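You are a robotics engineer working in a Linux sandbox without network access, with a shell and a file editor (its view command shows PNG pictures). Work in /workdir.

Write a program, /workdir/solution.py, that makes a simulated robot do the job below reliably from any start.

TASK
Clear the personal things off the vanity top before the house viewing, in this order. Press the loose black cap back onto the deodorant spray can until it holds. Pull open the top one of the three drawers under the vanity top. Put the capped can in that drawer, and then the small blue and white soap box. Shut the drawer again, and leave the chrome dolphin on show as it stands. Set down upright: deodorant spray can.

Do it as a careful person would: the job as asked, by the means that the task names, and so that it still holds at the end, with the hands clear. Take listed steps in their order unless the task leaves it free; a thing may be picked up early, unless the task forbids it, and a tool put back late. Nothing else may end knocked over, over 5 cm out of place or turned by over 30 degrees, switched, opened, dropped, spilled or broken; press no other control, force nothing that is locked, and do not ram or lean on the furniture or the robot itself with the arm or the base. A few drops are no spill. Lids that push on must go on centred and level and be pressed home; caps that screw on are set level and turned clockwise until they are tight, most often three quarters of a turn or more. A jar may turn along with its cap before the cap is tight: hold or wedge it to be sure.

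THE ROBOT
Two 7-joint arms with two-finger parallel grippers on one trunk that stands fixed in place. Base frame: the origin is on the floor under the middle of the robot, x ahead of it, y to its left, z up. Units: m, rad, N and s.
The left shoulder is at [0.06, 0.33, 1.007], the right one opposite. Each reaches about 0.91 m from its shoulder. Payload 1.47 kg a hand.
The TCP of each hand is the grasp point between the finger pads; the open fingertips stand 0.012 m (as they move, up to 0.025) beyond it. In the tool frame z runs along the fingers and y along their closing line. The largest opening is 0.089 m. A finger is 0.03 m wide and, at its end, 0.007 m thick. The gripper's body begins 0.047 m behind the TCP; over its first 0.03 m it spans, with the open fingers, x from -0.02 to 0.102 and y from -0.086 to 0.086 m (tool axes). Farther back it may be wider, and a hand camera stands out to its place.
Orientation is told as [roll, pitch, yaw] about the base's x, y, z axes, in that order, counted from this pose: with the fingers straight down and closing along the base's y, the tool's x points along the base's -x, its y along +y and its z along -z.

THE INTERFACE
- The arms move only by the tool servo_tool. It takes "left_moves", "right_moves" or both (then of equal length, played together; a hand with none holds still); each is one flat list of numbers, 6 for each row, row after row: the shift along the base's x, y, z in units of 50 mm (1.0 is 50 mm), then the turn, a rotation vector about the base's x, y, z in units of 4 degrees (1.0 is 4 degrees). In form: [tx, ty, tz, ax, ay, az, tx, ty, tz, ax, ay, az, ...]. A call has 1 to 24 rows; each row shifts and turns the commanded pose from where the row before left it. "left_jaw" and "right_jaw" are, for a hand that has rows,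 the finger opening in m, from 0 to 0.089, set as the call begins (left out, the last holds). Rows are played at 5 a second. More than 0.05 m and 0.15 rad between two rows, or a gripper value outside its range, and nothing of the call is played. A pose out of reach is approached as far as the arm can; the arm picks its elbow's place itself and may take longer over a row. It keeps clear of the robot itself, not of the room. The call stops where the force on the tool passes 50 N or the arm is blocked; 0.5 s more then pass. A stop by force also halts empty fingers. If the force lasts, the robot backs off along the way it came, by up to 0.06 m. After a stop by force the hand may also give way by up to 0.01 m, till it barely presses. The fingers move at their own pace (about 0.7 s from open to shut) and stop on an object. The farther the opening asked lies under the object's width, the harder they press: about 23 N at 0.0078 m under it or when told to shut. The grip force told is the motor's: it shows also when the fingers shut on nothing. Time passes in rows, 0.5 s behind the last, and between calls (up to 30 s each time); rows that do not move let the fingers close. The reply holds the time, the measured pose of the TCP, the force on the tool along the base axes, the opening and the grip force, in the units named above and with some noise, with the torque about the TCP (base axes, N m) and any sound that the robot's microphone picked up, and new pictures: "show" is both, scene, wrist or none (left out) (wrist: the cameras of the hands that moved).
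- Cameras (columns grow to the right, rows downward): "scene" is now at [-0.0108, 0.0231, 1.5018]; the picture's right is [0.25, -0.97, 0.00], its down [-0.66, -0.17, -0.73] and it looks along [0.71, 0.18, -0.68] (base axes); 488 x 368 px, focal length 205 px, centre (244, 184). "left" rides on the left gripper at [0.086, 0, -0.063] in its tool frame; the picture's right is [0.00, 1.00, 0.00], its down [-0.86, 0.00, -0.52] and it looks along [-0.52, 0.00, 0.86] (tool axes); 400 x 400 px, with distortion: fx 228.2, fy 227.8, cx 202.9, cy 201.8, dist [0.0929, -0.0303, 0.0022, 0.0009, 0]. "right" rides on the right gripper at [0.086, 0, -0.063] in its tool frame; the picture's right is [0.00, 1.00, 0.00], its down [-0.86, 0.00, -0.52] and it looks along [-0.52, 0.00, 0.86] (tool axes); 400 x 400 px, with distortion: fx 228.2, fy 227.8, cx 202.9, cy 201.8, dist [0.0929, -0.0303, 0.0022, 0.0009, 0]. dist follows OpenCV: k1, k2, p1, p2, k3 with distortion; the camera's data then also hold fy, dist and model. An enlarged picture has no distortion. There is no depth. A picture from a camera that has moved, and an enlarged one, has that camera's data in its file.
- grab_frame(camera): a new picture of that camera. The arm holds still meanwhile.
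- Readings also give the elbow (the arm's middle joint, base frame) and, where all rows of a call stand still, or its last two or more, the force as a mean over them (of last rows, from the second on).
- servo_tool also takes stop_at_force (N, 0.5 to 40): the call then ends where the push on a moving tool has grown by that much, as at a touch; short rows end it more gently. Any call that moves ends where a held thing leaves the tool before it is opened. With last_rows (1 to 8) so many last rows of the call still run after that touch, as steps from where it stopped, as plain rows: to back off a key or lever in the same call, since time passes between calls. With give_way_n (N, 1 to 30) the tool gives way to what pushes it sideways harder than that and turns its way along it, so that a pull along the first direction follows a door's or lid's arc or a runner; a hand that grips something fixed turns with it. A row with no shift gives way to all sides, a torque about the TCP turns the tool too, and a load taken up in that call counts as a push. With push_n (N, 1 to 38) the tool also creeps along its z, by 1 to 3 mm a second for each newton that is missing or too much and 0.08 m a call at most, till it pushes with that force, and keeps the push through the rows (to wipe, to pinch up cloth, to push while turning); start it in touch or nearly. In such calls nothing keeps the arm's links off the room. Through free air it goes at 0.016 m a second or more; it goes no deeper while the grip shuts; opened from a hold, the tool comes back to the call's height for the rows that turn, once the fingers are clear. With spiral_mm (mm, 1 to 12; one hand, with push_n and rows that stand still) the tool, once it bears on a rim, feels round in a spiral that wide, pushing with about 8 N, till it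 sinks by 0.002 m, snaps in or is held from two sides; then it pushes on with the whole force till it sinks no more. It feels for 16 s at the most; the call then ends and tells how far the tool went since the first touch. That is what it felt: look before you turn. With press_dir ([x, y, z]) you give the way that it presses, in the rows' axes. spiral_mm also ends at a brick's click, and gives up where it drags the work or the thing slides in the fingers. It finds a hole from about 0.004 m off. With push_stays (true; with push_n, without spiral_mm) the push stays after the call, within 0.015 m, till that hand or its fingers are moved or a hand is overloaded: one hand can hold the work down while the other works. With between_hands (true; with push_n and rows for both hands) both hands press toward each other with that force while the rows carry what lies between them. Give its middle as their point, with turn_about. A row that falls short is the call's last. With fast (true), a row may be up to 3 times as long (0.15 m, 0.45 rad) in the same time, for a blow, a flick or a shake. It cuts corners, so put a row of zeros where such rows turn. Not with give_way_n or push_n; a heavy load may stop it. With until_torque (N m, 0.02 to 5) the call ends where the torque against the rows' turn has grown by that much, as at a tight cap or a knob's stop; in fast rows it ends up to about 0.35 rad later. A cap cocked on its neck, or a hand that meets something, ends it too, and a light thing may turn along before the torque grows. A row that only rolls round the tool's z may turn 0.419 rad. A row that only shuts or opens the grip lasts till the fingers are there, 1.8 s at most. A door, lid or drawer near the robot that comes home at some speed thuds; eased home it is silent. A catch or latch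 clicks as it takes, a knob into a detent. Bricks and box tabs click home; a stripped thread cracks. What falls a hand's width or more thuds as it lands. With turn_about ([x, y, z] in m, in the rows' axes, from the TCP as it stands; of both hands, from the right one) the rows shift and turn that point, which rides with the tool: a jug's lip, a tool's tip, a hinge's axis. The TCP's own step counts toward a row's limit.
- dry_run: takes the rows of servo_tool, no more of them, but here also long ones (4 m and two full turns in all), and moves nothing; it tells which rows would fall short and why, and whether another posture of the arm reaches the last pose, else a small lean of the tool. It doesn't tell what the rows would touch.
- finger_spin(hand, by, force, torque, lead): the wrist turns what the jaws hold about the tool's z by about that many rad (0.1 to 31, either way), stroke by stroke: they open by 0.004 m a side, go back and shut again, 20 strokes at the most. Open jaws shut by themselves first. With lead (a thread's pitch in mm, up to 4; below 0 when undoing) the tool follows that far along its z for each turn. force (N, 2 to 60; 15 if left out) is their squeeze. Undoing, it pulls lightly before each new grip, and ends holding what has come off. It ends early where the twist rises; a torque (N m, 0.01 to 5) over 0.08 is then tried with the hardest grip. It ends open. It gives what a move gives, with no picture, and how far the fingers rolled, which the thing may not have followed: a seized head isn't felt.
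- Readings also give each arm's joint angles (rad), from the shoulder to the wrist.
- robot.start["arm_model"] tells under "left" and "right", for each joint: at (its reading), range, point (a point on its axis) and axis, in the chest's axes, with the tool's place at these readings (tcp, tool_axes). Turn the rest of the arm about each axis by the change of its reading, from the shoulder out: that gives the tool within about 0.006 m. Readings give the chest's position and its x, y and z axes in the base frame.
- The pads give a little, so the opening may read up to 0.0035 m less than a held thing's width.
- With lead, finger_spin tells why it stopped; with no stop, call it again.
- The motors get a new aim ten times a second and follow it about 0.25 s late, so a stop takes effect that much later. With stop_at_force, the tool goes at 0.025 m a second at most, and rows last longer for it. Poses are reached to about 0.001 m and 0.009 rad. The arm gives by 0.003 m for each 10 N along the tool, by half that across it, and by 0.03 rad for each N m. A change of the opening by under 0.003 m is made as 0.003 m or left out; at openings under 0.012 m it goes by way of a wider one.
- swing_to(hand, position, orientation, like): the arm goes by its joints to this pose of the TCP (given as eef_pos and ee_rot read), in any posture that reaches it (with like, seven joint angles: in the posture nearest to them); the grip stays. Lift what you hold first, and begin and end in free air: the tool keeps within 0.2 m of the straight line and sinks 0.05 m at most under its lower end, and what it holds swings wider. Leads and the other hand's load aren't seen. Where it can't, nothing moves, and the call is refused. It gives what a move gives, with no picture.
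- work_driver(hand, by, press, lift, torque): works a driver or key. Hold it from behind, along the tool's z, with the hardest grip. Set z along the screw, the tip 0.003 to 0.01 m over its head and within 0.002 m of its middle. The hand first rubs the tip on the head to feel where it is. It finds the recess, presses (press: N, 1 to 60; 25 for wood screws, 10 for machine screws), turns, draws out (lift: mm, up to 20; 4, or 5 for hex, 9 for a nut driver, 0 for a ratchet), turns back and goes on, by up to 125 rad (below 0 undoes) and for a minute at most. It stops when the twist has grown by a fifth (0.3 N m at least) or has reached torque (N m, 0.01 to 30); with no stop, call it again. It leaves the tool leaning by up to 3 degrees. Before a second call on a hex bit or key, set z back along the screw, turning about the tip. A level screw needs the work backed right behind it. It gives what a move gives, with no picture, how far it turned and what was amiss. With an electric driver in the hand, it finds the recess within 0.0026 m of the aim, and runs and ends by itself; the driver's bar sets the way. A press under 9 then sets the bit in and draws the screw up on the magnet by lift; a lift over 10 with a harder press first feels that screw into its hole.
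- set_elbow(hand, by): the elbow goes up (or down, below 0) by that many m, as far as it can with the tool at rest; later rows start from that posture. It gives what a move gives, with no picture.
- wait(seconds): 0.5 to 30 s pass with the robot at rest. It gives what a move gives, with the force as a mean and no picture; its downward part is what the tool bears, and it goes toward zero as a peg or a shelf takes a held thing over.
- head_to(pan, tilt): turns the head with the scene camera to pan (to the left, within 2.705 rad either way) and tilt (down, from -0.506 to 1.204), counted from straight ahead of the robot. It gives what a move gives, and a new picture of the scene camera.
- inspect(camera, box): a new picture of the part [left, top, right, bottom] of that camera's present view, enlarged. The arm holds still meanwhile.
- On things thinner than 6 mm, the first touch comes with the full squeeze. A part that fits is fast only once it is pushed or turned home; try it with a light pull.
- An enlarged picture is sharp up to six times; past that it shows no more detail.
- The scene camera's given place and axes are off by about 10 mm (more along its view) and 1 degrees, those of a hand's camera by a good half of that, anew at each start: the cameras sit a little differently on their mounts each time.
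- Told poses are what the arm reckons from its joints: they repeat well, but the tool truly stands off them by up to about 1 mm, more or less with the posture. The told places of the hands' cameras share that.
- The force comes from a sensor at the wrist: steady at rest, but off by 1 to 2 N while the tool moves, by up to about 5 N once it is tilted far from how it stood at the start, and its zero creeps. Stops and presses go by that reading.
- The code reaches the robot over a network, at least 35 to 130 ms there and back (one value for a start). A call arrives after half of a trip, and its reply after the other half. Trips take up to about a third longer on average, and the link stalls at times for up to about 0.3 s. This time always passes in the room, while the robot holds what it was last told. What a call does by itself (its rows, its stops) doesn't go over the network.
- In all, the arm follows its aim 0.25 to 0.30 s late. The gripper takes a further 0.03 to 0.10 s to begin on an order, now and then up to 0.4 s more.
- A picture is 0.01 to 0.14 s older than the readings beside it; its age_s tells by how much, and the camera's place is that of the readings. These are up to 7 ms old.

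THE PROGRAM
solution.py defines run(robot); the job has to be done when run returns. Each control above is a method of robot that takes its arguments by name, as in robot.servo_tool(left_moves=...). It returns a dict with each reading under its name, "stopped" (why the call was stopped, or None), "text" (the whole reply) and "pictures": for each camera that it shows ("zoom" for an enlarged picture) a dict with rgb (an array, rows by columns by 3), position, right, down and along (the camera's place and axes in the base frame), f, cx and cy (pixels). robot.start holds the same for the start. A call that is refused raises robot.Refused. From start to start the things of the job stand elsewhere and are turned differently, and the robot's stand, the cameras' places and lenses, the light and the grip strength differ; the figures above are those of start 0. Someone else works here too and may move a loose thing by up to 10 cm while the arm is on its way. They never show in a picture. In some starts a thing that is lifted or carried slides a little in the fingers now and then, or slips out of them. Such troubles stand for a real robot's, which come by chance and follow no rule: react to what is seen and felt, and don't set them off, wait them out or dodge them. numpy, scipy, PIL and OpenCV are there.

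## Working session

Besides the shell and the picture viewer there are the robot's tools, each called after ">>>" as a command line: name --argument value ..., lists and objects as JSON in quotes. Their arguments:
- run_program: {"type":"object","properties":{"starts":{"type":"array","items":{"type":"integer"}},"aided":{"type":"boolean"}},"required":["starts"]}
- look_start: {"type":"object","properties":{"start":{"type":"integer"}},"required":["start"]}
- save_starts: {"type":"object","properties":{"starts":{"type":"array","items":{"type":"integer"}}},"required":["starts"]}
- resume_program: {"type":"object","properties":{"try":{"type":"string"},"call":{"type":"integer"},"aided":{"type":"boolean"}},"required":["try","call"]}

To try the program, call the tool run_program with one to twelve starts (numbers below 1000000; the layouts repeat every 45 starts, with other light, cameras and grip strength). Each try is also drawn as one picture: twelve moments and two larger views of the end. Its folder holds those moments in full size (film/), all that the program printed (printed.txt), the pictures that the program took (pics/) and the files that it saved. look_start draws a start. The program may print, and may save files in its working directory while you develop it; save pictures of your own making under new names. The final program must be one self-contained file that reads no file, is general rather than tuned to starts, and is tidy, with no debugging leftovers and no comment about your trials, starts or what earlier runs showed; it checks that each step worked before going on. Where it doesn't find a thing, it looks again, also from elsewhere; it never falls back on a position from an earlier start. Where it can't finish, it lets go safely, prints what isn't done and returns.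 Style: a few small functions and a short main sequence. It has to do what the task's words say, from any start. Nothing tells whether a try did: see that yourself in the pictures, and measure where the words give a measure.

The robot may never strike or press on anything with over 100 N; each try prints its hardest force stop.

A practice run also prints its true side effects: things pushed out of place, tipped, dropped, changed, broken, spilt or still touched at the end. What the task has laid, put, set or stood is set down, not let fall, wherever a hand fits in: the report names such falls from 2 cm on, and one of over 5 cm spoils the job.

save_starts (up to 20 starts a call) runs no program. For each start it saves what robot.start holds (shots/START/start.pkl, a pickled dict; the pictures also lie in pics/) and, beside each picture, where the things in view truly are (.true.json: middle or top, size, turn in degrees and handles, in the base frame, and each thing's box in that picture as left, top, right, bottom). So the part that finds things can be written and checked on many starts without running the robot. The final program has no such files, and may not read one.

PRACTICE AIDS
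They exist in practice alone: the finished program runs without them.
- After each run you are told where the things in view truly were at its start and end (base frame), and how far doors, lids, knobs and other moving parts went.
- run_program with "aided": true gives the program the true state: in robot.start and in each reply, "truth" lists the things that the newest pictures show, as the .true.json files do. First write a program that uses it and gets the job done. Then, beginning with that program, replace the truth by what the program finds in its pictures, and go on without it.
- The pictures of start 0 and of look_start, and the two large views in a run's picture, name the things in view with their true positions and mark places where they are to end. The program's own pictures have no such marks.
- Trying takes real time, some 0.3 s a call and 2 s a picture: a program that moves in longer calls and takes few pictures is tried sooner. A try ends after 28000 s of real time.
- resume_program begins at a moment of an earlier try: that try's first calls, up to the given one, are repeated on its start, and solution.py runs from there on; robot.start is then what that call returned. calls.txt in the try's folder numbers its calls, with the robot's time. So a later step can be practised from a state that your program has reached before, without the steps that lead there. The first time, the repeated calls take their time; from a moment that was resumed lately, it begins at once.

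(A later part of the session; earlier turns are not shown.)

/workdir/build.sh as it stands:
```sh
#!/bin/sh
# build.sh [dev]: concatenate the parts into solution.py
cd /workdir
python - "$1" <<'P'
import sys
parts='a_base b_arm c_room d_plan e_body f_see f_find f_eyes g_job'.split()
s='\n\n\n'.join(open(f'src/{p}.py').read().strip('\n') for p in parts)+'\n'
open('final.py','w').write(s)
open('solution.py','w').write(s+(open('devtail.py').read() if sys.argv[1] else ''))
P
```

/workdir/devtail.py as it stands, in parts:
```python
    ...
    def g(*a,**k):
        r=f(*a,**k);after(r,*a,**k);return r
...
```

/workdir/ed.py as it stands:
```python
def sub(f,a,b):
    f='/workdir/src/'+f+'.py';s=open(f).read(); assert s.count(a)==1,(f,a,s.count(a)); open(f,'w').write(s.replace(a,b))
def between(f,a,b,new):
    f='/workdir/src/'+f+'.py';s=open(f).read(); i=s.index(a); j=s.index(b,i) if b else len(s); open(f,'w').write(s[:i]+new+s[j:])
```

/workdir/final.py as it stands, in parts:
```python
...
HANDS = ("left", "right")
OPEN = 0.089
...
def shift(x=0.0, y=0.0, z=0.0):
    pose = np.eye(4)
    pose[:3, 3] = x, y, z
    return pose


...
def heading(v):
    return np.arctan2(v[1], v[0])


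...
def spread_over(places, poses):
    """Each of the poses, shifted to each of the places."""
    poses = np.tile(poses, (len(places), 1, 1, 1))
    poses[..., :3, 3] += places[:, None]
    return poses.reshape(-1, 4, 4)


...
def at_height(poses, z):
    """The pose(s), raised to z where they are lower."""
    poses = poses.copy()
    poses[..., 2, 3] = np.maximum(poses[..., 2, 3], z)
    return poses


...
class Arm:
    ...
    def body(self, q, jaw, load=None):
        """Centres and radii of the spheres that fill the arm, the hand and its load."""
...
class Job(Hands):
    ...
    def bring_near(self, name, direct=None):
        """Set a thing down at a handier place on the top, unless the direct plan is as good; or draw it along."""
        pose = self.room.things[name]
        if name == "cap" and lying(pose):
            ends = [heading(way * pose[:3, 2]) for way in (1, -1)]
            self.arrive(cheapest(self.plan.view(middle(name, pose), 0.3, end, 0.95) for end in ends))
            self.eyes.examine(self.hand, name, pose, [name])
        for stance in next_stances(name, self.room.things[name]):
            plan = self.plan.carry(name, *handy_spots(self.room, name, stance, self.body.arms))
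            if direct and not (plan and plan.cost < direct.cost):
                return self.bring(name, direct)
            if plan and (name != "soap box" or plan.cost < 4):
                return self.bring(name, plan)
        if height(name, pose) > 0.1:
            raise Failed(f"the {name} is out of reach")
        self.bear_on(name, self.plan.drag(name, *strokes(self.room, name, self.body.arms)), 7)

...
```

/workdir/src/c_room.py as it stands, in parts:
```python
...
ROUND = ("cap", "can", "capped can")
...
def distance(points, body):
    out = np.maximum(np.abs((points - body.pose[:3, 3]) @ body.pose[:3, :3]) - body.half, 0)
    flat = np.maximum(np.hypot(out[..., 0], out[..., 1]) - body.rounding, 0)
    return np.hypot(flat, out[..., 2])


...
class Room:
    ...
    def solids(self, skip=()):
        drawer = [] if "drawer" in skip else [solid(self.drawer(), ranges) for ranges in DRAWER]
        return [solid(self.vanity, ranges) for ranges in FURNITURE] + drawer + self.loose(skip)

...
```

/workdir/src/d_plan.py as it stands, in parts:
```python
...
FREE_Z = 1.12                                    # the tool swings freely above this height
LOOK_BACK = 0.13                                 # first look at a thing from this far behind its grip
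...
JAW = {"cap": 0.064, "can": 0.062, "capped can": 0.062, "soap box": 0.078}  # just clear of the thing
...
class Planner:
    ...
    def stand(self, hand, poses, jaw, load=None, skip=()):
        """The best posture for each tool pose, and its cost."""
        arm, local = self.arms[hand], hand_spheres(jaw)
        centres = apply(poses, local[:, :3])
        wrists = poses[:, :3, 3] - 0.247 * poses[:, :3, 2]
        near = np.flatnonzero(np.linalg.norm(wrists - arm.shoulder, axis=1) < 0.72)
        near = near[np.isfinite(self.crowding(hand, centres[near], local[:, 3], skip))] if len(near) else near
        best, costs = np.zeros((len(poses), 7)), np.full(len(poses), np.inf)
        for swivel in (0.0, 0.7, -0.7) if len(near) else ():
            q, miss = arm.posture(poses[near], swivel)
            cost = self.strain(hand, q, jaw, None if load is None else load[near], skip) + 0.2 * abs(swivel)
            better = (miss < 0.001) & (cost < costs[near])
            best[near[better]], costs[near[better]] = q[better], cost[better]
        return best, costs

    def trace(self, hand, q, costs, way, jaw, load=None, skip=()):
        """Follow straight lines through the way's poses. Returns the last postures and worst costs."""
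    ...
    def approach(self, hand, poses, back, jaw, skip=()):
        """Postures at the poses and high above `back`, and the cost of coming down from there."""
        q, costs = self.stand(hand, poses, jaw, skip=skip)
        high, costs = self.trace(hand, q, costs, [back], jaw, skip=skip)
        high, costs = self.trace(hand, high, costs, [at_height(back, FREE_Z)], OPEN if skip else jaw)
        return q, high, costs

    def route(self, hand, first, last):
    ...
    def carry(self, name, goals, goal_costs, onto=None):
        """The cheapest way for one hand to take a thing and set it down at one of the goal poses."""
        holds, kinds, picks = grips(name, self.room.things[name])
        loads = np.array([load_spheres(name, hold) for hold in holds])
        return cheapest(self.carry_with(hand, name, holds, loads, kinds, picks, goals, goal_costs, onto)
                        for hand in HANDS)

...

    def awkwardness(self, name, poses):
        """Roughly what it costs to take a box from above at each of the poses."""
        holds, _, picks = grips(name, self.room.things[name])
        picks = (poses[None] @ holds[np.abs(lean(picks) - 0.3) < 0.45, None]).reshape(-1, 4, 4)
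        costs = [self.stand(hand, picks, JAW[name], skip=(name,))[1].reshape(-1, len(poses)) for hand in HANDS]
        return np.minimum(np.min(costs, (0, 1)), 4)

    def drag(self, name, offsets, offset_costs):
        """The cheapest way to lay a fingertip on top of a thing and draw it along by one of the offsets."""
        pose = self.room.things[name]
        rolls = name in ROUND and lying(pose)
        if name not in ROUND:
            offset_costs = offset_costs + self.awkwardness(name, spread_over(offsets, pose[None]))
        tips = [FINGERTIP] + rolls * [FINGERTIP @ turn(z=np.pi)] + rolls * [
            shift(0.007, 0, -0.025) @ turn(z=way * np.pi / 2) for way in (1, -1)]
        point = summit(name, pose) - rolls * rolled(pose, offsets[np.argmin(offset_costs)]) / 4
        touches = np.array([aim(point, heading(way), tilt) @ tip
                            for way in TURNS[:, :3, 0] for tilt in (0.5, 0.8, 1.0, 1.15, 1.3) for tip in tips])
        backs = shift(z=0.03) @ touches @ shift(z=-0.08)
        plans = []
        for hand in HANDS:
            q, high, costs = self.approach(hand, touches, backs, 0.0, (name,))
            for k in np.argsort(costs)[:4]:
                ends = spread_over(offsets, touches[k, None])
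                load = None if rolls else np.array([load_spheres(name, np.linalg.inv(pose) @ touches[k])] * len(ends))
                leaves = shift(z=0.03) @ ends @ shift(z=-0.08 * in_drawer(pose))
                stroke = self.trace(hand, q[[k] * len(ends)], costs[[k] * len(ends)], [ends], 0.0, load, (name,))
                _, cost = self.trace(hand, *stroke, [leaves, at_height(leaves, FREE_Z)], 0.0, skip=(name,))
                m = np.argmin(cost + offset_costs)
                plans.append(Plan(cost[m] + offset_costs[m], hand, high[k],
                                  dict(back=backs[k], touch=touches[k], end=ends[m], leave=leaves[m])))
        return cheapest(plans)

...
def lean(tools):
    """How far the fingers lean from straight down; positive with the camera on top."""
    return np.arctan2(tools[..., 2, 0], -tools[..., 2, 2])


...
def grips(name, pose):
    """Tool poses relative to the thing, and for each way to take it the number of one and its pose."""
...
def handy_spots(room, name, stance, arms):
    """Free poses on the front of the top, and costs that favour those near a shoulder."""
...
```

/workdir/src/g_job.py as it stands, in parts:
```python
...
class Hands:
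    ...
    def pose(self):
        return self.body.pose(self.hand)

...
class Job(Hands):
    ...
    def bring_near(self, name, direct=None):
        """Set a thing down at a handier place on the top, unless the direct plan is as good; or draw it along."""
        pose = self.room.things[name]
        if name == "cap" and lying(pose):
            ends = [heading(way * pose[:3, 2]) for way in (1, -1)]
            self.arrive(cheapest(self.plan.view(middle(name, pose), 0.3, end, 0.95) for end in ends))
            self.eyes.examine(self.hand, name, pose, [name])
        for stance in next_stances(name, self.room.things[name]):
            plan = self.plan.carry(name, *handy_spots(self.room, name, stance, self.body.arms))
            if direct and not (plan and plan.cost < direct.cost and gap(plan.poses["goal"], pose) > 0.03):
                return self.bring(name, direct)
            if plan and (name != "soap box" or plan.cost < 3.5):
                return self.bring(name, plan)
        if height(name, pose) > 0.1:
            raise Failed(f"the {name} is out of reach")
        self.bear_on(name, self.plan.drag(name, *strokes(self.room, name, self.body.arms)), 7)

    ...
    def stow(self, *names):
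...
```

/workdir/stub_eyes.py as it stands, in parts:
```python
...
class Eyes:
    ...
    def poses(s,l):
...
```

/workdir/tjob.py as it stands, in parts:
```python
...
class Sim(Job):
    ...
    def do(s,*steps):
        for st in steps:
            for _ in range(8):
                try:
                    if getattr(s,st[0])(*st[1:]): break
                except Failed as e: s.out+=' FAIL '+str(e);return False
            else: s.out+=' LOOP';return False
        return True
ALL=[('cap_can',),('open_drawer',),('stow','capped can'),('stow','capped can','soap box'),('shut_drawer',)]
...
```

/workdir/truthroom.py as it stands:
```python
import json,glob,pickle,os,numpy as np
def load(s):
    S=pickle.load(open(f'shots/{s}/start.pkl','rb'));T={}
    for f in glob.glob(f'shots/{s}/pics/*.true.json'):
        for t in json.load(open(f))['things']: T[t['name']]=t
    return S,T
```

```bash
cd /workdir && export OMP_NUM_THREADS=1 OPENBLAS_NUM_THREADS=1 && python - <<'E'
from ed import *
between('d_plan','''    def awkwardness''','''    def drag(''','''    def awkwardness(self, name, poses):
        """Roughly what it costs to take a box from above at each of the poses; a round thing is alike from all sides."""
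        if name in ROUND:
            return 0.0
        holds, _, picks = grips(name, self.room.things[name])
        picks = (poses[None] @ holds[np.abs(lean(picks) - 0.3) < 0.45, None]).reshape(-1, 4, 4)
        costs = [self.stand(hand, picks, JAW[name], skip=(name,))[1].reshape(-1, len(poses)) for hand in HANDS]
        return np.minimum(np.min(costs, (0, 1)), 4)

    def set_aside(self, name, stance):
        """The cheapest way to carry a thing to a place on the top from which it is easily taken again."""
        goals, costs = handy_spots(self.room, name, stance, self.arms)
        return self.carry(name, goals, costs + self.awkwardness(name, goals))

''')
sub('d_plan','''        if name not in ROUND:
            offset_costs = offset_costs + self.awkwardness(name, spread_over(offsets, pose[None]))
''','''        offset_costs = offset_costs + self.awkwardness(name, spread_over(offsets, pose[None]))
''')
sub('g_job','''            plan = self.plan.carry(name, *handy_spots(self.room, name, stance, self.body.arms))
''','''            plan = self.plan.set_aside(name, stance)
''')
sub('g_job','plan.cost < 3.5','plan.cost < 4')
E
python tjob.py 34 31 33 14 37 | sed 's/.*capped can//;s/,0.85//g' & python tjob.py 0 27 40 11 35 | sed 's/.*capped can//;s/,0.85//g'; wait
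```

```text
 r c2.3 t+0.7+0.7 IN[0.12,-0.105,0.596] | drag l c0.6 t+0.8[0.219,0.076]>[0.06,0.18] | soap box l c1.8 t+0.5+0.5 IN[0.14,0.045,0.596] rK0.00 11s
 r c2.0 t+0.5+0.5 IN[0.12,-0.105,0.596] | drag l c0.6 t+0.8[0.259,0.047]>[0.06,0.18] | soap box l c1.4 t+0.5+0.5 IN[0.16,0.075,0.596] rK0.00 17s
 r c2.0 t+0.5+0.5 IN[0.12,-0.105,0.596] | drag r c0.6 t+1.0[0.216,0.082]>[0.06,-0.3] | soap box r c1.4 t+0.2+0.2 IN[0.16,0.075,0.596] rK0.00 19s
 r c2.2 t+0.5+0.5 IN[0.14,-0.105,0.596] | drag r c0.6 t+1.1[0.24,0.032]>[0.06,0.18] | soap box l c1.3 t-0.0-0.0 IN[0.18,0.075,0.596] lR0.12 rK0.00 20s
 l c2.0 t+0.5+0.5 IN[0.12,-0.105,0.596] | drag r c0.6 t+0.8[0.24,0.02]>[0.06,-0.3] | soap box r c1.3 t-0.0-0.0 IN[0.16,0.075,0.596] lR0.12 rK0.00 27s
 r c2.0 t+0.5+0.5 IN[0.12,-0.105,0.596] | soap box r c3.1 t+1.1+1.1 top[0.06,0.18] | soap box r c8.0 t+0.9+0.9 IN[0.16,0.045,0.626] rK0.00 11s
 l c2.0 t+0.5+0.5 IN[0.12,-0.105,0.596] | soap box l c2.0 t+0.9+0.9 top[0.06,-0.3] | soap box r c1.3 t+0.2+0.2 IN[0.18,0.075,0.596] lR0.12 rK0.00 25s
 l c2.0 t+0.5+0.5 IN[0.12,-0.105,0.596] | soap box r c1.8 t+0.9+0.9 top[0.06,0.18] | soap box l c1.3 t-0.0-0.0 IN[0.18,0.075,0.596] lR0.12 rK0.00 29s
 r c3.6 t+1.1+1.1 IN[0.14,-0.105,0.596] | soap box r c1.6 t+0.2+0.2 top[0.06,0.06] | soap box r c7.6 t-0.0-0.0 IN[0.14,0.075,0.626] lK-0.00 16s
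 r c2.1 t+0.5+0.5 IN[0.12,-0.105,0.596] | soap box r c2.3 t+1.1+1.1 top[0.06,0.18] | soap box l c1.4 t+0.5+0.5 IN[0.16,0.075,0.596] rK0.00 18s
```

```bash
cd /workdir && export OMP_NUM_THREADS=1 OPENBLAS_NUM_THREADS=1 && cat > t9.py <<'E'
from tjob import *
s=Sim(34);s.do(*ALL[:3]);n='soap box';room=s.room
s.stow('capped can',n);g=room.things[n];print(s.out,np.degrees(heading(g[:3,0])),s.plan.awkwardness(n,g[None]))
holds,kinds,picks=grips(n,g)
for h in HANDS:
    print(h,s.plan.stand(h,picks,JAW[n],skip=(n,))[1].round(1))
    print(h,s.plan.approach(h,picks,picks@shift(z=-LOOK_BACK),JAW[n],(n,))[2].round(1))
E
python t9.py
```

```text
34 | cap r c0.8 t+0.5 rK0.28 | capped can r c2.0 t+0.5+0.5 IN[0.12,-0.105,0.596] | soap box r c3.1 t+1.1+1.1 top[0.06,0.18,0.85] -105.00000000000001 [0.23528411]
left [inf 0.4 0.3 0.2 0.3 0.4 0.4 0.6 inf inf inf inf 0.3 0.2 0.3 0.3 0.4 0.4
 0.4 inf]
left [inf inf inf inf inf inf inf inf inf inf inf inf inf inf inf inf inf inf
 inf inf]
right [inf inf inf inf inf inf inf inf inf inf inf inf inf inf inf inf inf 0.6
 0.4 inf]
right [inf inf inf inf inf inf inf inf inf inf inf inf inf inf inf inf inf 0.6
 0.4 inf]
```

```bash
cd /workdir && export OMP_NUM_THREADS=1 OPENBLAS_NUM_THREADS=1 && cat >> t9.py <<'E'
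h='left';P=s.plan;q,c=P.stand(h,picks,JAW[n],skip=(n,));b=picks@shift(z=-LOOK_BACK)
q1,c1=P.trace(h,q,c,[b],JAW[n],skip=(n,));print(c1.round(1));print(q[3:6].round(2),q1[3:6].round(2))
q2,c2=P.trace(h,q1,c1,[at_height(b,FREE_Z)],OPEN);print(c2.round(1),q2[3:6].round(2))
arm=P.arms[h];ce,ra=arm.body(q2[3:6],OPEN)
for i,body in enumerate(room.solids()):
    d=(distance(ce,body)-ra)
    if d.min()<.01: print(i,d.min(1),d.argmin(1),body.pose[:3,3],body.half)
print(arm.limits,arm.rest)
E
python t9.py | tail -32
```

```text
34 | cap r c0.8 t+0.5 rK0.28 | capped can r c2.0 t+0.5+0.5 IN[0.12,-0.105,0.596] | soap box r c3.1 t+1.1+1.1 top[0.06,0.18,0.85] -105.00000000000001 [0.23528411]
left [inf 0.4 0.3 0.2 0.3 0.4 0.4 0.6 inf inf inf inf 0.3 0.2 0.3 0.3 0.4 0.4
 0.4 inf]
left [inf inf inf inf inf inf inf inf inf inf inf inf inf inf inf inf inf inf
 inf inf]
right [inf inf inf inf inf inf inf inf inf inf inf inf inf inf inf inf inf 0.6
 0.4 inf]
right [inf inf inf inf inf inf inf inf inf inf inf inf inf inf inf inf inf 0.6
 0.4 inf]
[inf 0.4 0.3 0.2 0.3 0.8 inf inf inf inf inf inf 0.3 0.2 0.3 0.3 0.4 0.4
 0.4 inf]
[[ 0.14  0.66  0.    1.37 -0.    1.12 -1.69]
 [ 0.01  0.7   0.07  1.3   0.21  1.2  -1.85]
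 [-0.13  0.79  0.17  1.2   0.38  1.31 -1.96]] [[ 0.14  0.62  0.    1.05 -0.    1.47 -1.69]
 [-0.03  0.73  0.07  0.9   0.2   1.57 -1.82]
 [-0.19  0.95  0.17  0.61  0.34  1.76 -1.88]]
[inf inf inf inf inf inf inf inf inf inf inf inf inf inf inf inf inf inf
 inf inf] [[ 0.14  0.85  0.    0.43 -0.    1.86 -1.69]
 [-0.03  0.85  0.07  0.55  0.19  1.8  -1.77]
 [-0.18  1.01  0.17  0.46  0.34  1.84 -1.84]]
[[-3.05433  3.05433]
 [-2.02458  2.05949]
 [-3.05433  3.05433]
 [-0.05236  3.15905]
 [-3.05433  3.05433]
 [-1.65806  3.10669]
 [-3.05433  3.05433]] [ 0.92537 -0.37053 -0.28082  1.76592 -0.1021   1.73189 -2.49565]
```

```bash
cd /workdir && export OMP_NUM_THREADS=1 OPENBLAS_NUM_THREADS=1 && python - <<'E'
from ed import *
sub('d_plan','''        high, costs = self.trace(hand, high, costs, [at_height(back, FREE_Z)], OPEN if skip else jaw)
        return q, high, costs
''','''        high, costs = self.trace(hand, high, costs, [self.overhead(hand, back)], OPEN if skip else jaw)
        return q, high, costs

    def overhead(self, hand, poses):
        """The poses, raised to where the arm swings freely and drawn in as far as its reach requires."""
        poses = at_height(poses, FREE_Z)
        x, y, z = self.wrists(hand, poses).T
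        excess = np.maximum(1 - np.sqrt(np.maximum(0.64 ** 2 - z ** 2, 0.1)) / np.hypot(x, y), 0)
        poses[:, :2, 3] -= np.transpose([x * excess, y * excess])
        return poses

    def wrists(self, hand, poses):
        """Where the wrist is, from the shoulder, at these tool poses."""
        return poses[:, :3, 3] - 0.247 * poses[:, :3, 2] - self.arms[hand].shoulder
''')
sub('d_plan','''        wrists = poses[:, :3, 3] - 0.247 * poses[:, :3, 2]
        near = np.flatnonzero(np.linalg.norm(wrists - arm.shoulder, axis=1) < 0.72)
''','''        near = np.flatnonzero(np.linalg.norm(self.wrists(hand, poses), axis=1) < 0.72)
''')
E
(python tjob.py $(seq 0 2 44) > /tmp/p0.txt & python tjob.py $(seq 1 2 44) > /tmp/p1.txt; wait); sort -n /tmp/p0.txt /tmp/p1.txt | sed 's/,0.85//g;s/,0.596//g;s/soap box/soap/g;s/capped can/cc/g' | cut -c1-230
```

```text
 0 | cap r c1.0 t+0.9 rK0.28 | cc r c2.3 t+0.7+0.7 IN[0.12,-0.105] | drag l c0.6 t+0.8[0.219,0.076]>[0.06,0.18] | soap l c1.3 t-0.0-0.0 IN[0.18,0.075] rK0.00 16s
 1 | can l c1.6 t+0.5+0.5 top[0.06,0.18] | cap r c1.4 t+0.9 rK0.28 | cc l c2.0 t+0.5+0.5 IN[0.12,-0.105] | soap l c1.4 t+0.5+0.5 IN[0.16,0.075] rK0.00 16s
 2 | cap r c1.0 t+0.9 lK0.24 lR0.28 | cc r c2.0 t+0.5+0.5 IN[0.12,-0.105] | drag l c0.6 t+1.0[0.293,0.01]>[0.06,0.18] | soap l c1.3 t-0.0-0.0 IN[0.2,0.075] lR0.12 rK0.00 24s
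 3 | cap r c0.7 t+0.2 lK0.24 lR0.28 | cc r c2.0 t+0.5+0.5 IN[0.12,-0.105] | drag l c0.6 t+1.1[0.325,0.02]>[0.06,-0.3] | soap r c1.3 t+0.2+0.2 IN[0.16,0.075] lR0.12 rK0.00 25s
 4 | cap l c0.8 t+0.7 rK0.18 lR0.28 | cc l c2.2 t+0.5+0.5 IN[0.12,-0.105] | soap r c1.3 t+0.2+0.2 IN[0.18,0.075] lR0.12 rK0.00 19s
 5 | cap r c1.1 t-0.3 rK0.18 lR0.28 | cc l c2.0 t+0.5+0.5 IN[0.12,-0.105] | soap l c1.3 t-0.0-0.0 IN[0.18,0.075] lR0.12 rK0.00 22s
 6 | cap l c0.9 t+0.9 lK0.24 lR0.28 | cc l c2.1 t+0.7+0.7 IN[0.12,-0.105] | soap l c1.6 t+0.2+0.2 IN[0.18,0.045] lR0.12 rK0.00 16s
 7 | cap l c1.0 t+0.9 lK0.24 lR0.28 | cc l c2.1 t+0.7+0.7 IN[0.12,-0.105] | soap r c3.5 t+0.7+0.7 IN[0.2,0.045] lR0.12 rK0.00 10s
 8 | cap l c1.3 t+1.1 lK0.28 | cc r c2.6 t+0.9+0.9 IN[0.14,-0.105] | soap l c1.5 t+0.2+0.2 IN[0.16,0.075] lK0.00 9s
 9 | cap r c0.8 t+0.2 rK0.18 lR0.28 | cc r c2.0 t+0.5+0.5 IN[0.12,-0.105] | soap l c1.5 t+0.2+0.2 IN[0.18,0.045] lR0.12 rK0.00 22s
10 | cap l c0.9 t+0.7 rK0.18 lR0.28 | cc l c2.2 t+0.7+0.7 IN[0.12,-0.105] | soap r c1.3 t+0.2+0.2 IN[0.18,0.075] lR0.12 rK0.00 24s
11 | cap r c0.8 t+0.5 lK0.24 lR0.28 | cc r c2.2 t+0.5+0.5 IN[0.14,-0.105] | drag r c0.6 t+1.1[0.24,0.032]>[0.06,0.18] | soap l c1.3 t-0.0-0.0 IN[0.18,0.075] lR0.12 rK0.00 22s
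12 | cap l c0.8 t+0.7 rK0.18 lR0.28 | cc l c2.2 t+0.7+0.7 IN[0.12,-0.105] | soap l c1.6 t+0.5+0.5 IN[0.18,0.075] lR0.12 rK0.00 12s
13 | cap r c1.1 t+1.1 lK0.28 | cc l c1.9 t+0.5+0.5 IN[0.12,-0.105] | soap l c1.3 t-0.0-0.0 IN[0.16,0.075] lK0.00 19s
14 | cap r c0.9 t+0.2 rK0.20 | cc r c3.6 t+1.1+1.1 IN[0.14,-0.105] | soap r c1.6 t+0.2+0.2 top[0.06,0.06] | soap r c7.6 t-0.0-0.0 IN[0.14,0.075,0.626] lK-0.00 17s
15 | cap r c0.7 t+0.2 rK0.18 lR0.28 | cc l c2.0 t+0.5+0.5 IN[0.12,-0.105] | soap l c1.9 t+0.5+0.5 IN[0.16,0.075] lR0.12 rK0.00 18s
16 | cap l c0.9 t+0.9 lK0.24 lR0.28 | cc l c2.4 t+0.7+0.7 IN[0.12,-0.105] | soap l c1.5 t+0.5+0.5 IN[0.16,0.075] lR0.12 rK0.00 9s
17 | cap r c0.9 t+0.2 rK0.18 lR0.28 | cc l c2.0 t+0.5+0.5 IN[0.12,-0.105] | soap l c3.6 t+0.7+0.7 IN[0.14,0.045] lR0.12 rK0.00 15s
18 | cap r c0.9 t+0.7 lK0.24 lR0.28 | cc r c2.1 t+0.5+0.5 IN[0.12,-0.105] | soap l c1.5 t+0.5+0.5 IN[0.18,0.075] lR0.12 rK0.00 12s
19 | cap r c0.7 t+0.2 rK0.18 lR0.28 | cc l c2.0 t+0.5+0.5 IN[0.12,-0.105] | soap l c1.3 t-0.0-0.0 IN[0.18,0.075] lR0.12 rK0.00 29s
20 | cap l c1.0 t+0.7 rK0.18 rR0.28 | cc l c2.0 t+0.5+0.5 IN[0.12,-0.105] | soap r c1.3 t-0.0-0.0 IN[0.18,0.075] lR0.12 rK0.00 24s
21 | cap r c0.7 t+0.2 lK0.24 lR0.28 | cc l c2.0 t+0.5+0.5 IN[0.12,-0.105] | soap l c2.1 t+0.5+0.5 IN[0.16,0.075] lR0.12 rK0.00 18s
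22 | cap r c1.4 t+1.1 rK0.18 lR0.28 | cc r c2.7 t+0.9+0.9 IN[0.14,-0.105] | drag r c0.6 t+1.1[0.354,0.035]>[0.06,0.18] | soap l c1.3 t-0.0-0.0 IN[0.2,0.075] lR0.12 rK0.00 23s
23 | cap l c0.9 t+0.9 lK0.24 lR0.28 | cc l c2.2 t+0.7+0.7 IN[0.12,-0.105] | soap l c1.4 t+0.5+0.5 IN[0.16,0.075] lR0.12 rK0.00 12s
24 | cap l c1.3 t+0.9 rK0.18 lR0.28 | cc r c2.0 t+0.5+0.5 IN[0.12,-0.105] | soap r c1.4 t+0.2+0.2 IN[0.18,0.075] lR0.12 rK0.00 23s
25 | cap r c0.7 t+0.2 lK0.24 lR0.28 | cc l c2.0 t+0.5+0.5 IN[0.12,-0.105] | drag l c0.6 t+1.0[0.306,0.059]>[0.06,-0.3] | soap r c1.3 t-0.0-0.0 IN[0.16,0.075] lR0.12 rK0.00 27s
26 | cap r c0.8 t+0.5 lK0.24 lR0.28 | cc l c2.0 t+0.5+0.5 IN[0.12,-0.105] | drag l c0.6 t+1.0[0.306,0.113]>[0.06,0.18] | soap l c1.3 t-0.0-0.0 IN[0.18,0.075] lR0.12 rK0.00 25s
27 | cap r c0.8 t+0.5 rK0.28 | cc r c2.0 t+0.5+0.5 IN[0.12,-0.105] | drag l c0.6 t+0.8[0.259,0.047]>[0.06,0.18] | soap l c1.3 t-0.0-0.0 IN[0.18,0.075] rK0.00 20s
28 | cap r c0.9 t+0.5 lK0.15 | cc r c8.7 t-0.3-0.3 IN[0.1,0.135] | soap r c1.7 t+0.2+0.2 top[0.06,0.06] | soap r c1.4 t+0.2+0.2 top[0.06,0.06] | soap r c1.4 t+0.2+0.2 top[0.06,0.06] | soap r c1.4 t+0.2+0.2 top[0.06,0.06] | soap r 
29 | cap r c1.7 t+0.7 lK0.24 lR0.28 | cc r c2.0 t+0.5+0.5 IN[0.12,-0.105] | soap r c1.3 t-0.0-0.0 IN[0.18,0.075] lR0.12 rK0.00 20s
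30 | cap l c0.9 t+0.9 lK0.14 rR0.28 | cc r c2.0 t+0.5+0.5 IN[0.12,-0.105] | soap r c2.6 t+0.7+0.7 IN[0.2,0.045] rR0.12 rK-0.00 14s
31 | cap r c0.7 t+0.2 rK0.18 lR0.28 | cc l c2.0 t+0.5+0.5 IN[0.12,-0.105] | soap l c2.0 t+0.9+0.9 top[0.06,-0.3] | soap r c1.3 t+0.2+0.2 IN[0.18,0.075] lR0.12 rK0.00 26s
32 | cap r c1.0 t+0.7 rK0.18 lR0.28 | cc l c2.0 t+0.5+0.5 IN[0.12,-0.105] | soap r c1.4 t+0.2+0.2 IN[0.18,0.075] lR0.12 rK0.00 18s
33 | cap r c0.8 t+0.5 lK0.24 lR0.28 | cc l c2.0 t+0.5+0.5 IN[0.12,-0.105] | soap r c1.8 t+0.9+0.9 top[0.06,0.18] | soap l c1.3 t-0.0-0.0 IN[0.18,0.075] lR0.12 rK0.00 26s
34 | cap r c0.8 t+0.5 rK0.28 | cc r c2.0 t+0.5+0.5 IN[0.12,-0.105] | soap r c3.1 t+1.1+1.1 top[0.06,0.18] | soap l c1.3 t-0.0-0.0 IN[0.18,0.075] rK0.00 17s
35 | cap r c0.8 t+0.5 lK0.24 lR0.28 | cc l c2.0 t+0.5+0.5 IN[0.12,-0.105] | drag r c0.6 t+0.8[0.24,0.02]>[0.06,-0.3] | soap r c1.3 t-0.0-0.0 IN[0.16,0.075] lR0.12 rK0.00 26s
36 | cap r c0.8 t+0.5 lK0.24 lR0.28 | cc l c2.0 t+0.5+0.5 IN[0.12,-0.105] | soap l c1.3 t-0.0-0.0 IN[0.18,0.075] lR0.12 rK0.00 19s
37 | cap r c0.8 t+0.7 rK0.28 | cc r c2.1 t+0.5+0.5 IN[0.12,-0.105] | soap r c2.3 t+1.1+1.1 top[0.06,0.18] | soap l c1.3 t-0.0-0.0 IN[0.2,0.075] rK0.00 18s
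38 | cap r c0.9 t+0.7 lK0.24 lR0.28 | cc r c2.0 t+0.5+0.5 IN[0.12,-0.105] | soap l c1.3 t-0.0-0.0 IN[0.18,0.075] lR0.12 rK0.00 23s
39 | cap r c0.9 t+0.7 rK0.18 lR0.28 | cc r c2.1 t+0.5+0.5 IN[0.12,-0.105] | soap l c1.4 t-0.0-0.0 IN[0.16,0.075] lR0.12 rK0.00 16s
40 | cap r c0.8 t+0.5 rK0.28 | cc r c2.0 t+0.5+0.5 IN[0.12,-0.105] | drag r c0.6 t+1.0[0.216,0.082]>[0.06,-0.3] | soap r c1.4 t+0.2+0.2 IN[0.16,0.075] rK0.00 21s
41 | cap r c0.8 t+0.5 lK0.24 lR0.28 | cc l c2.0 t+0.5+0.5 IN[0.12,-0.105] | soap l c1.4 t+0.5+0.5 IN[0.18,0.075] lR0.12 rK0.00 20s
42 | cap l c0.8 t+0.7 lK0.28 | cc l c2.3 t+0.5+0.5 IN[0.12,-0.105] | soap l c1.4 t+0.2+0.2 IN[0.18,0.075] lK0.00 14s
43 | cap r c0.8 t+0.7 rK0.28 | cc l c2.0 t+0.5+0.5 IN[0.12,-0.105] | soap l c1.8 t+0.5+0.5 IN[0.16,0.075] rK0.00 12s
44 | cap r c0.8 t+0.2 rK0.26 | cc r c2.8 t+0.7+0.7 IN[0.14,-0.105] | soap r c1.6 t-0.0-0.0 IN[0.14,0.075] rK0.00 9s
```

```bash
cd /workdir && ./build.sh dev && python -c "import ast;ast.parse(open('solution.py').read())"
```

```text
(no output)
```

>>> run_program --starts '[45,47,48,56,59,79]' --aided true

```text
start 45: the program ran to its end; ended at 591 s after 257 calls; force stops 0; side effects: none; picture: runs/022_start45/film.png
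truly, at the start (base frame, m): deodorant can middle [0.84, -0.035, 0.927], turned 92.0 degrees; vanity top drawer middle [0.793, 0.06, 0.638], slid to 0.0 (shut 0.0, open 0.293); soap box middle [0.851, 0.136, 0.867], turned 96.0 degrees
truly, at the end (base frame, m): deodorant can middle [0.749, -0.045, 0.673], turned -178.0 degrees; vanity top drawer middle [0.793, 0.06, 0.638], slid to -0.0 (shut 0.0, open 0.293); soap box middle [0.811, 0.133, 0.613], turned 44.0 degrees
truly, parts that move: vanity top drawer slides from 0 (shut) to 293 (open) mm: 0 at the start, 0 to 270.7 on the way, -0 at the end; window basin hot tap turns from 0 (shut) to 90 (open) degrees: 0 at the start, 0 to 0 on the way, 0 at the end; vanity middle drawer slides from 0 (shut) to 293 (open) mm: 0 at the start, 0 to 0 on the way, 0 at the end; side basin cold tap turns from 0 (shut) to 90 (open) degrees: 0 at the start, 0 to 0 on the way, 0 at the end; side basin right door turns from 0 (shut) to 100 (open) degrees: 0 at the start, 0 to 0 on the way, 0 at the end
 t 590.4 pics 57 real 610

start 47: the program ran to its end; ended at 735 s after 320 calls; force stops 0; side effects: none; picture: runs/022_start47/film.png
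truly, at the start (base frame, m): deodorant can middle [0.731, -0.236, 0.927], turned -169.0 degrees; vanity top drawer middle [0.743, 0.06, 0.638], slid to 0.0 (shut 0.0, open 0.293); soap box middle [0.874, 0.07, 0.867], turned -134.0 degrees; window basin hot tap middle [0.355, -0.878, 0.919], turned to 0.0 degrees (shut 0.0, open 90.0)
truly, at the end (base frame, m): deodorant can middle [0.705, -0.045, 0.673], turned -77.0 degrees; vanity top drawer middle [0.743, 0.06, 0.638], slid to -0.0 (shut 0.0, open 0.293); soap box middle [0.761, 0.136, 0.613], turned -90.0 degrees
truly, parts that move: vanity top drawer slides from 0 (shut) to 293 (open) mm: 0 at the start, 0 to 276.1 on the way, -0 at the end; window basin hot tap turns from 0 (shut) to 90 (open) degrees: 0 at the start, 0 to 0 on the way, 0 at the end; side basin cold tap turns from 0 (shut) to 90 (open) degrees: 0 at the start, 0 to 0 on the way, 0 at the end; vanity middle drawer slides from 0 (shut) to 293 (open) mm: 0 at the start, 0 to 0 on the way, 0 at the end; side basin hot tap turns from 0 (shut) to 90 (open) degrees: 0 at the start, 0 to 0 on the way, 0 at the end; side basin right door turns from 0 (shut) to 100 (open) degrees: 0 at the start, 0 to 0 on the way, 0 at the end
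 trouble 452.0 #44 the soap box is no longer where it was
 STOP 527.3 stopped in row 12 (left hand): the held thing left the tool; the commanded pose is now the measured one
 trouble 527.3 #53 the soap box slipped out of the fingers
 t 735.4 pics 70 real 726

start 48: the program ran to its end; ended at 1037 s after 465 calls; force stops 0; side effects: deodorant tipped; picture: runs/022_start48/film.png
truly, at the start (base frame, m): deodorant can middle [0.676, -0.093, 0.927], turned -56.0 degrees; vanity top drawer middle [0.743, 0.01, 0.638], slid to 0.0 (shut 0.0, open 0.293); soap box middle [0.907, 0.03, 0.867], turned 88.0 degrees
truly, at the end (base frame, m): deodorant can middle [0.41, -0.059, 0.62], turned 4.0 degrees; vanity top drawer middle [0.471, 0.01, 0.638], slid to 0.2725 (shut 0.0, open 0.293); vanity top drawer top [0.531, 0.01, 0.596], turned -90.0 degrees; soap box middle [0.907, 0.03, 0.867], turned 88.0 degrees; window basin cold tap middle [0.155, -0.928, 0.919], turned to 0.0 degrees (shut 0.0, open 90.0)
truly, parts that move: vanity top drawer slides from 0 (shut) to 293 (open) mm: 0 at the start, 0 to 272.7 on the way, 272.5 at the end; window basin hot tap turns from 0 (shut) to 90 (open) degrees: 0 at the start, 0 to 0 on the way, 0 at the end; side basin cold tap turns from 0 (shut) to 90 (open) degrees: 0 at the start, 0 to 0 on the way, 0 at the end; vanity middle drawer slides from 0 (shut) to 293 (open) mm: 0 at the start, 0 to 0 on the way, 0 at the end; window basin cold tap turns from 0 (shut) to 90 (open) degrees: 0 at the start, 0 to 0 on the way, 0 at the end
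 STOP 268.3 stopped in row 18 (right hand): the held thing left the tool; the commanded pose is now the measured one
 trouble 268.3 #27 the capped can slipped out of the fingers
 trouble 1037.2 #72 the capped can slipped out of the fingers
Not done (the capped can slipped out of the fingers): put the can in, put the soap box in, shut the drawer
 t 1037.2 pics 73 real 920

start 56: the program ran to its end; ended at 616 s after 270 calls; force stops 0; side effects: none; picture: runs/022_start56/film.png
truly, at the start (base frame, m): deodorant can middle [0.741, -0.25, 0.927], turned -6.0 degrees; vanity top drawer middle [0.743, 0.06, 0.638], slid to 0.0 (shut 0.0, open 0.293); soap box middle [0.822, 0.092, 0.867], turned -89.0 degrees; window basin hot tap middle [0.355, -0.878, 0.919], turned to 0.0 degrees (shut 0.0, open 90.0)
truly, at the end (base frame, m): deodorant can middle [0.72, -0.044, 0.673], turned -51.0 degrees; vanity top drawer middle [0.743, 0.06, 0.638], slid to -0.0 (shut 0.0, open 0.293); soap box middle [0.761, 0.105, 0.613], turned -90.0 degrees
truly, parts that move: vanity top drawer slides from 0 (shut) to 293 (open) mm: 0 at the start, 0 to 273.3 on the way, -0 at the end; window basin hot tap turns from 0 (shut) to 90 (open) degrees: 0 at the start, 0 to 0 on the way, 0 at the end; side basin cold tap turns from 0 (shut) to 90 (open) degrees: 0 at the start, 0 to 0 on the way, 0 at the end; vanity middle drawer slides from 0 (shut) to 293 (open) mm: 0 at the start, 0 to 0 on the way, 0 at the end; side basin right door turns from 0 (shut) to 100 (open) degrees: 0 at the start, 0 to 0 on the way, 0 at the end
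 t 615.9 pics 50 real 632

start 59: the program ran to its end; ended at 1308 s after 583 calls; force stops 0; side effects: none; picture: runs/022_start59/film.png
truly, at the start (base frame, m): deodorant can middle [0.655, -0.451, 0.927], turned -174.0 degrees; vanity top drawer middle [0.568, -0.483, 0.638], slid to 0.0 (shut 0.0, open 0.293); soap box middle [0.692, -0.532, 0.867], turned -143.0 degrees; lid middle [0.41, -0.622, 0.871], turned 135.0 degrees
truly, at the end (base frame, m): deodorant can middle [0.456, -0.563, 0.673], turned 140.0 degrees; vanity top drawer middle [0.568, -0.483, 0.638], slid to -0.0 (shut 0.0, open 0.293)
truly, parts that move: vanity top drawer slides from 0 (shut) to 293 (open) mm: 0 at the start, 0 to 203.5 on the way, -0 at the end; side basin cold tap turns from 0 (shut) to 90 (open) degrees: 0 at the start, 0 to 0 on the way, 0 at the end; vanity middle drawer slides from 0 (shut) to 293 (open) mm: 0 at the start, 0 to 0 on the way, 0 at the end; side basin right door turns from 0 (shut) to 100 (open) degrees: 0 at the start, 0 to 0 on the way, 0 at the end
 STOP 89.7 stopped in row 8 (right hand): the held thing left the tool; the commanded pose is now the measured one
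 trouble 89.7 #12 the cap slipped out of the fingers
 STOP 329.4 stopped in row 14 (right hand): the held thing left the tool; the commanded pose is now the measured one
 trouble 329.4 #38 the cap slipped out of the fingers
 STOP 499.4 stopped in row 5 (right hand): the held thing left the tool; the commanded pose is now the measured one
 trouble 499.4 #57 the cap slipped out of the fingers
 STOP 1036.6 stopped in row 5 (right hand): the held thing left the tool; the commanded pose is now the measured one
 trouble 1036.6 #111 the soap box slipped out of the fingers
 t 1308.4 pics 137 real 1239

start 79: the program ran to its end; ended at 679 s after 277 calls; force stops 0; side effects: none; picture: runs/022_start79/film.png
truly, at the start (base frame, m): deodorant can middle [0.77, -0.267, 0.927], turned 30.0 degrees; vanity top drawer middle [0.793, 0.06, 0.638], slid to 0.0 (shut 0.0, open 0.293); soap box middle [0.744, 0.167, 0.867], turned -98.0 degrees; window basin hot tap middle [0.405, -0.878, 0.919], turned to 0.0 degrees (shut 0.0, open 90.0)
truly, at the end (base frame, m): deodorant can middle [0.754, -0.047, 0.673], turned 131.0 degrees; vanity top drawer middle [0.793, 0.06, 0.638], slid to -0.0 (shut 0.0, open 0.293); soap box middle [0.813, 0.133, 0.613], turned -106.0 degrees
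truly, parts that move: vanity top drawer slides from 0 (shut) to 293 (open) mm: 0 at the start, 0 to 270.9 on the way, -0 at the end; window basin hot tap turns from 0 (shut) to 90 (open) degrees: 0 at the start, 0 to 0 on the way, 0 at the end; vanity middle drawer slides from 0 (shut) to 293 (open) mm: 0 at the start, 0 to 0 on the way, 0 at the end; side basin right door turns from 0 (shut) to 100 (open) degrees: 0 at the start, 0 to 0 on the way, 0 at the end
 trouble 262.9 #27 the capped can did not come down where it should
 trouble 493.2 #46 the soap box is no longer where it was
 t 679.4 pics 60 real 701
```

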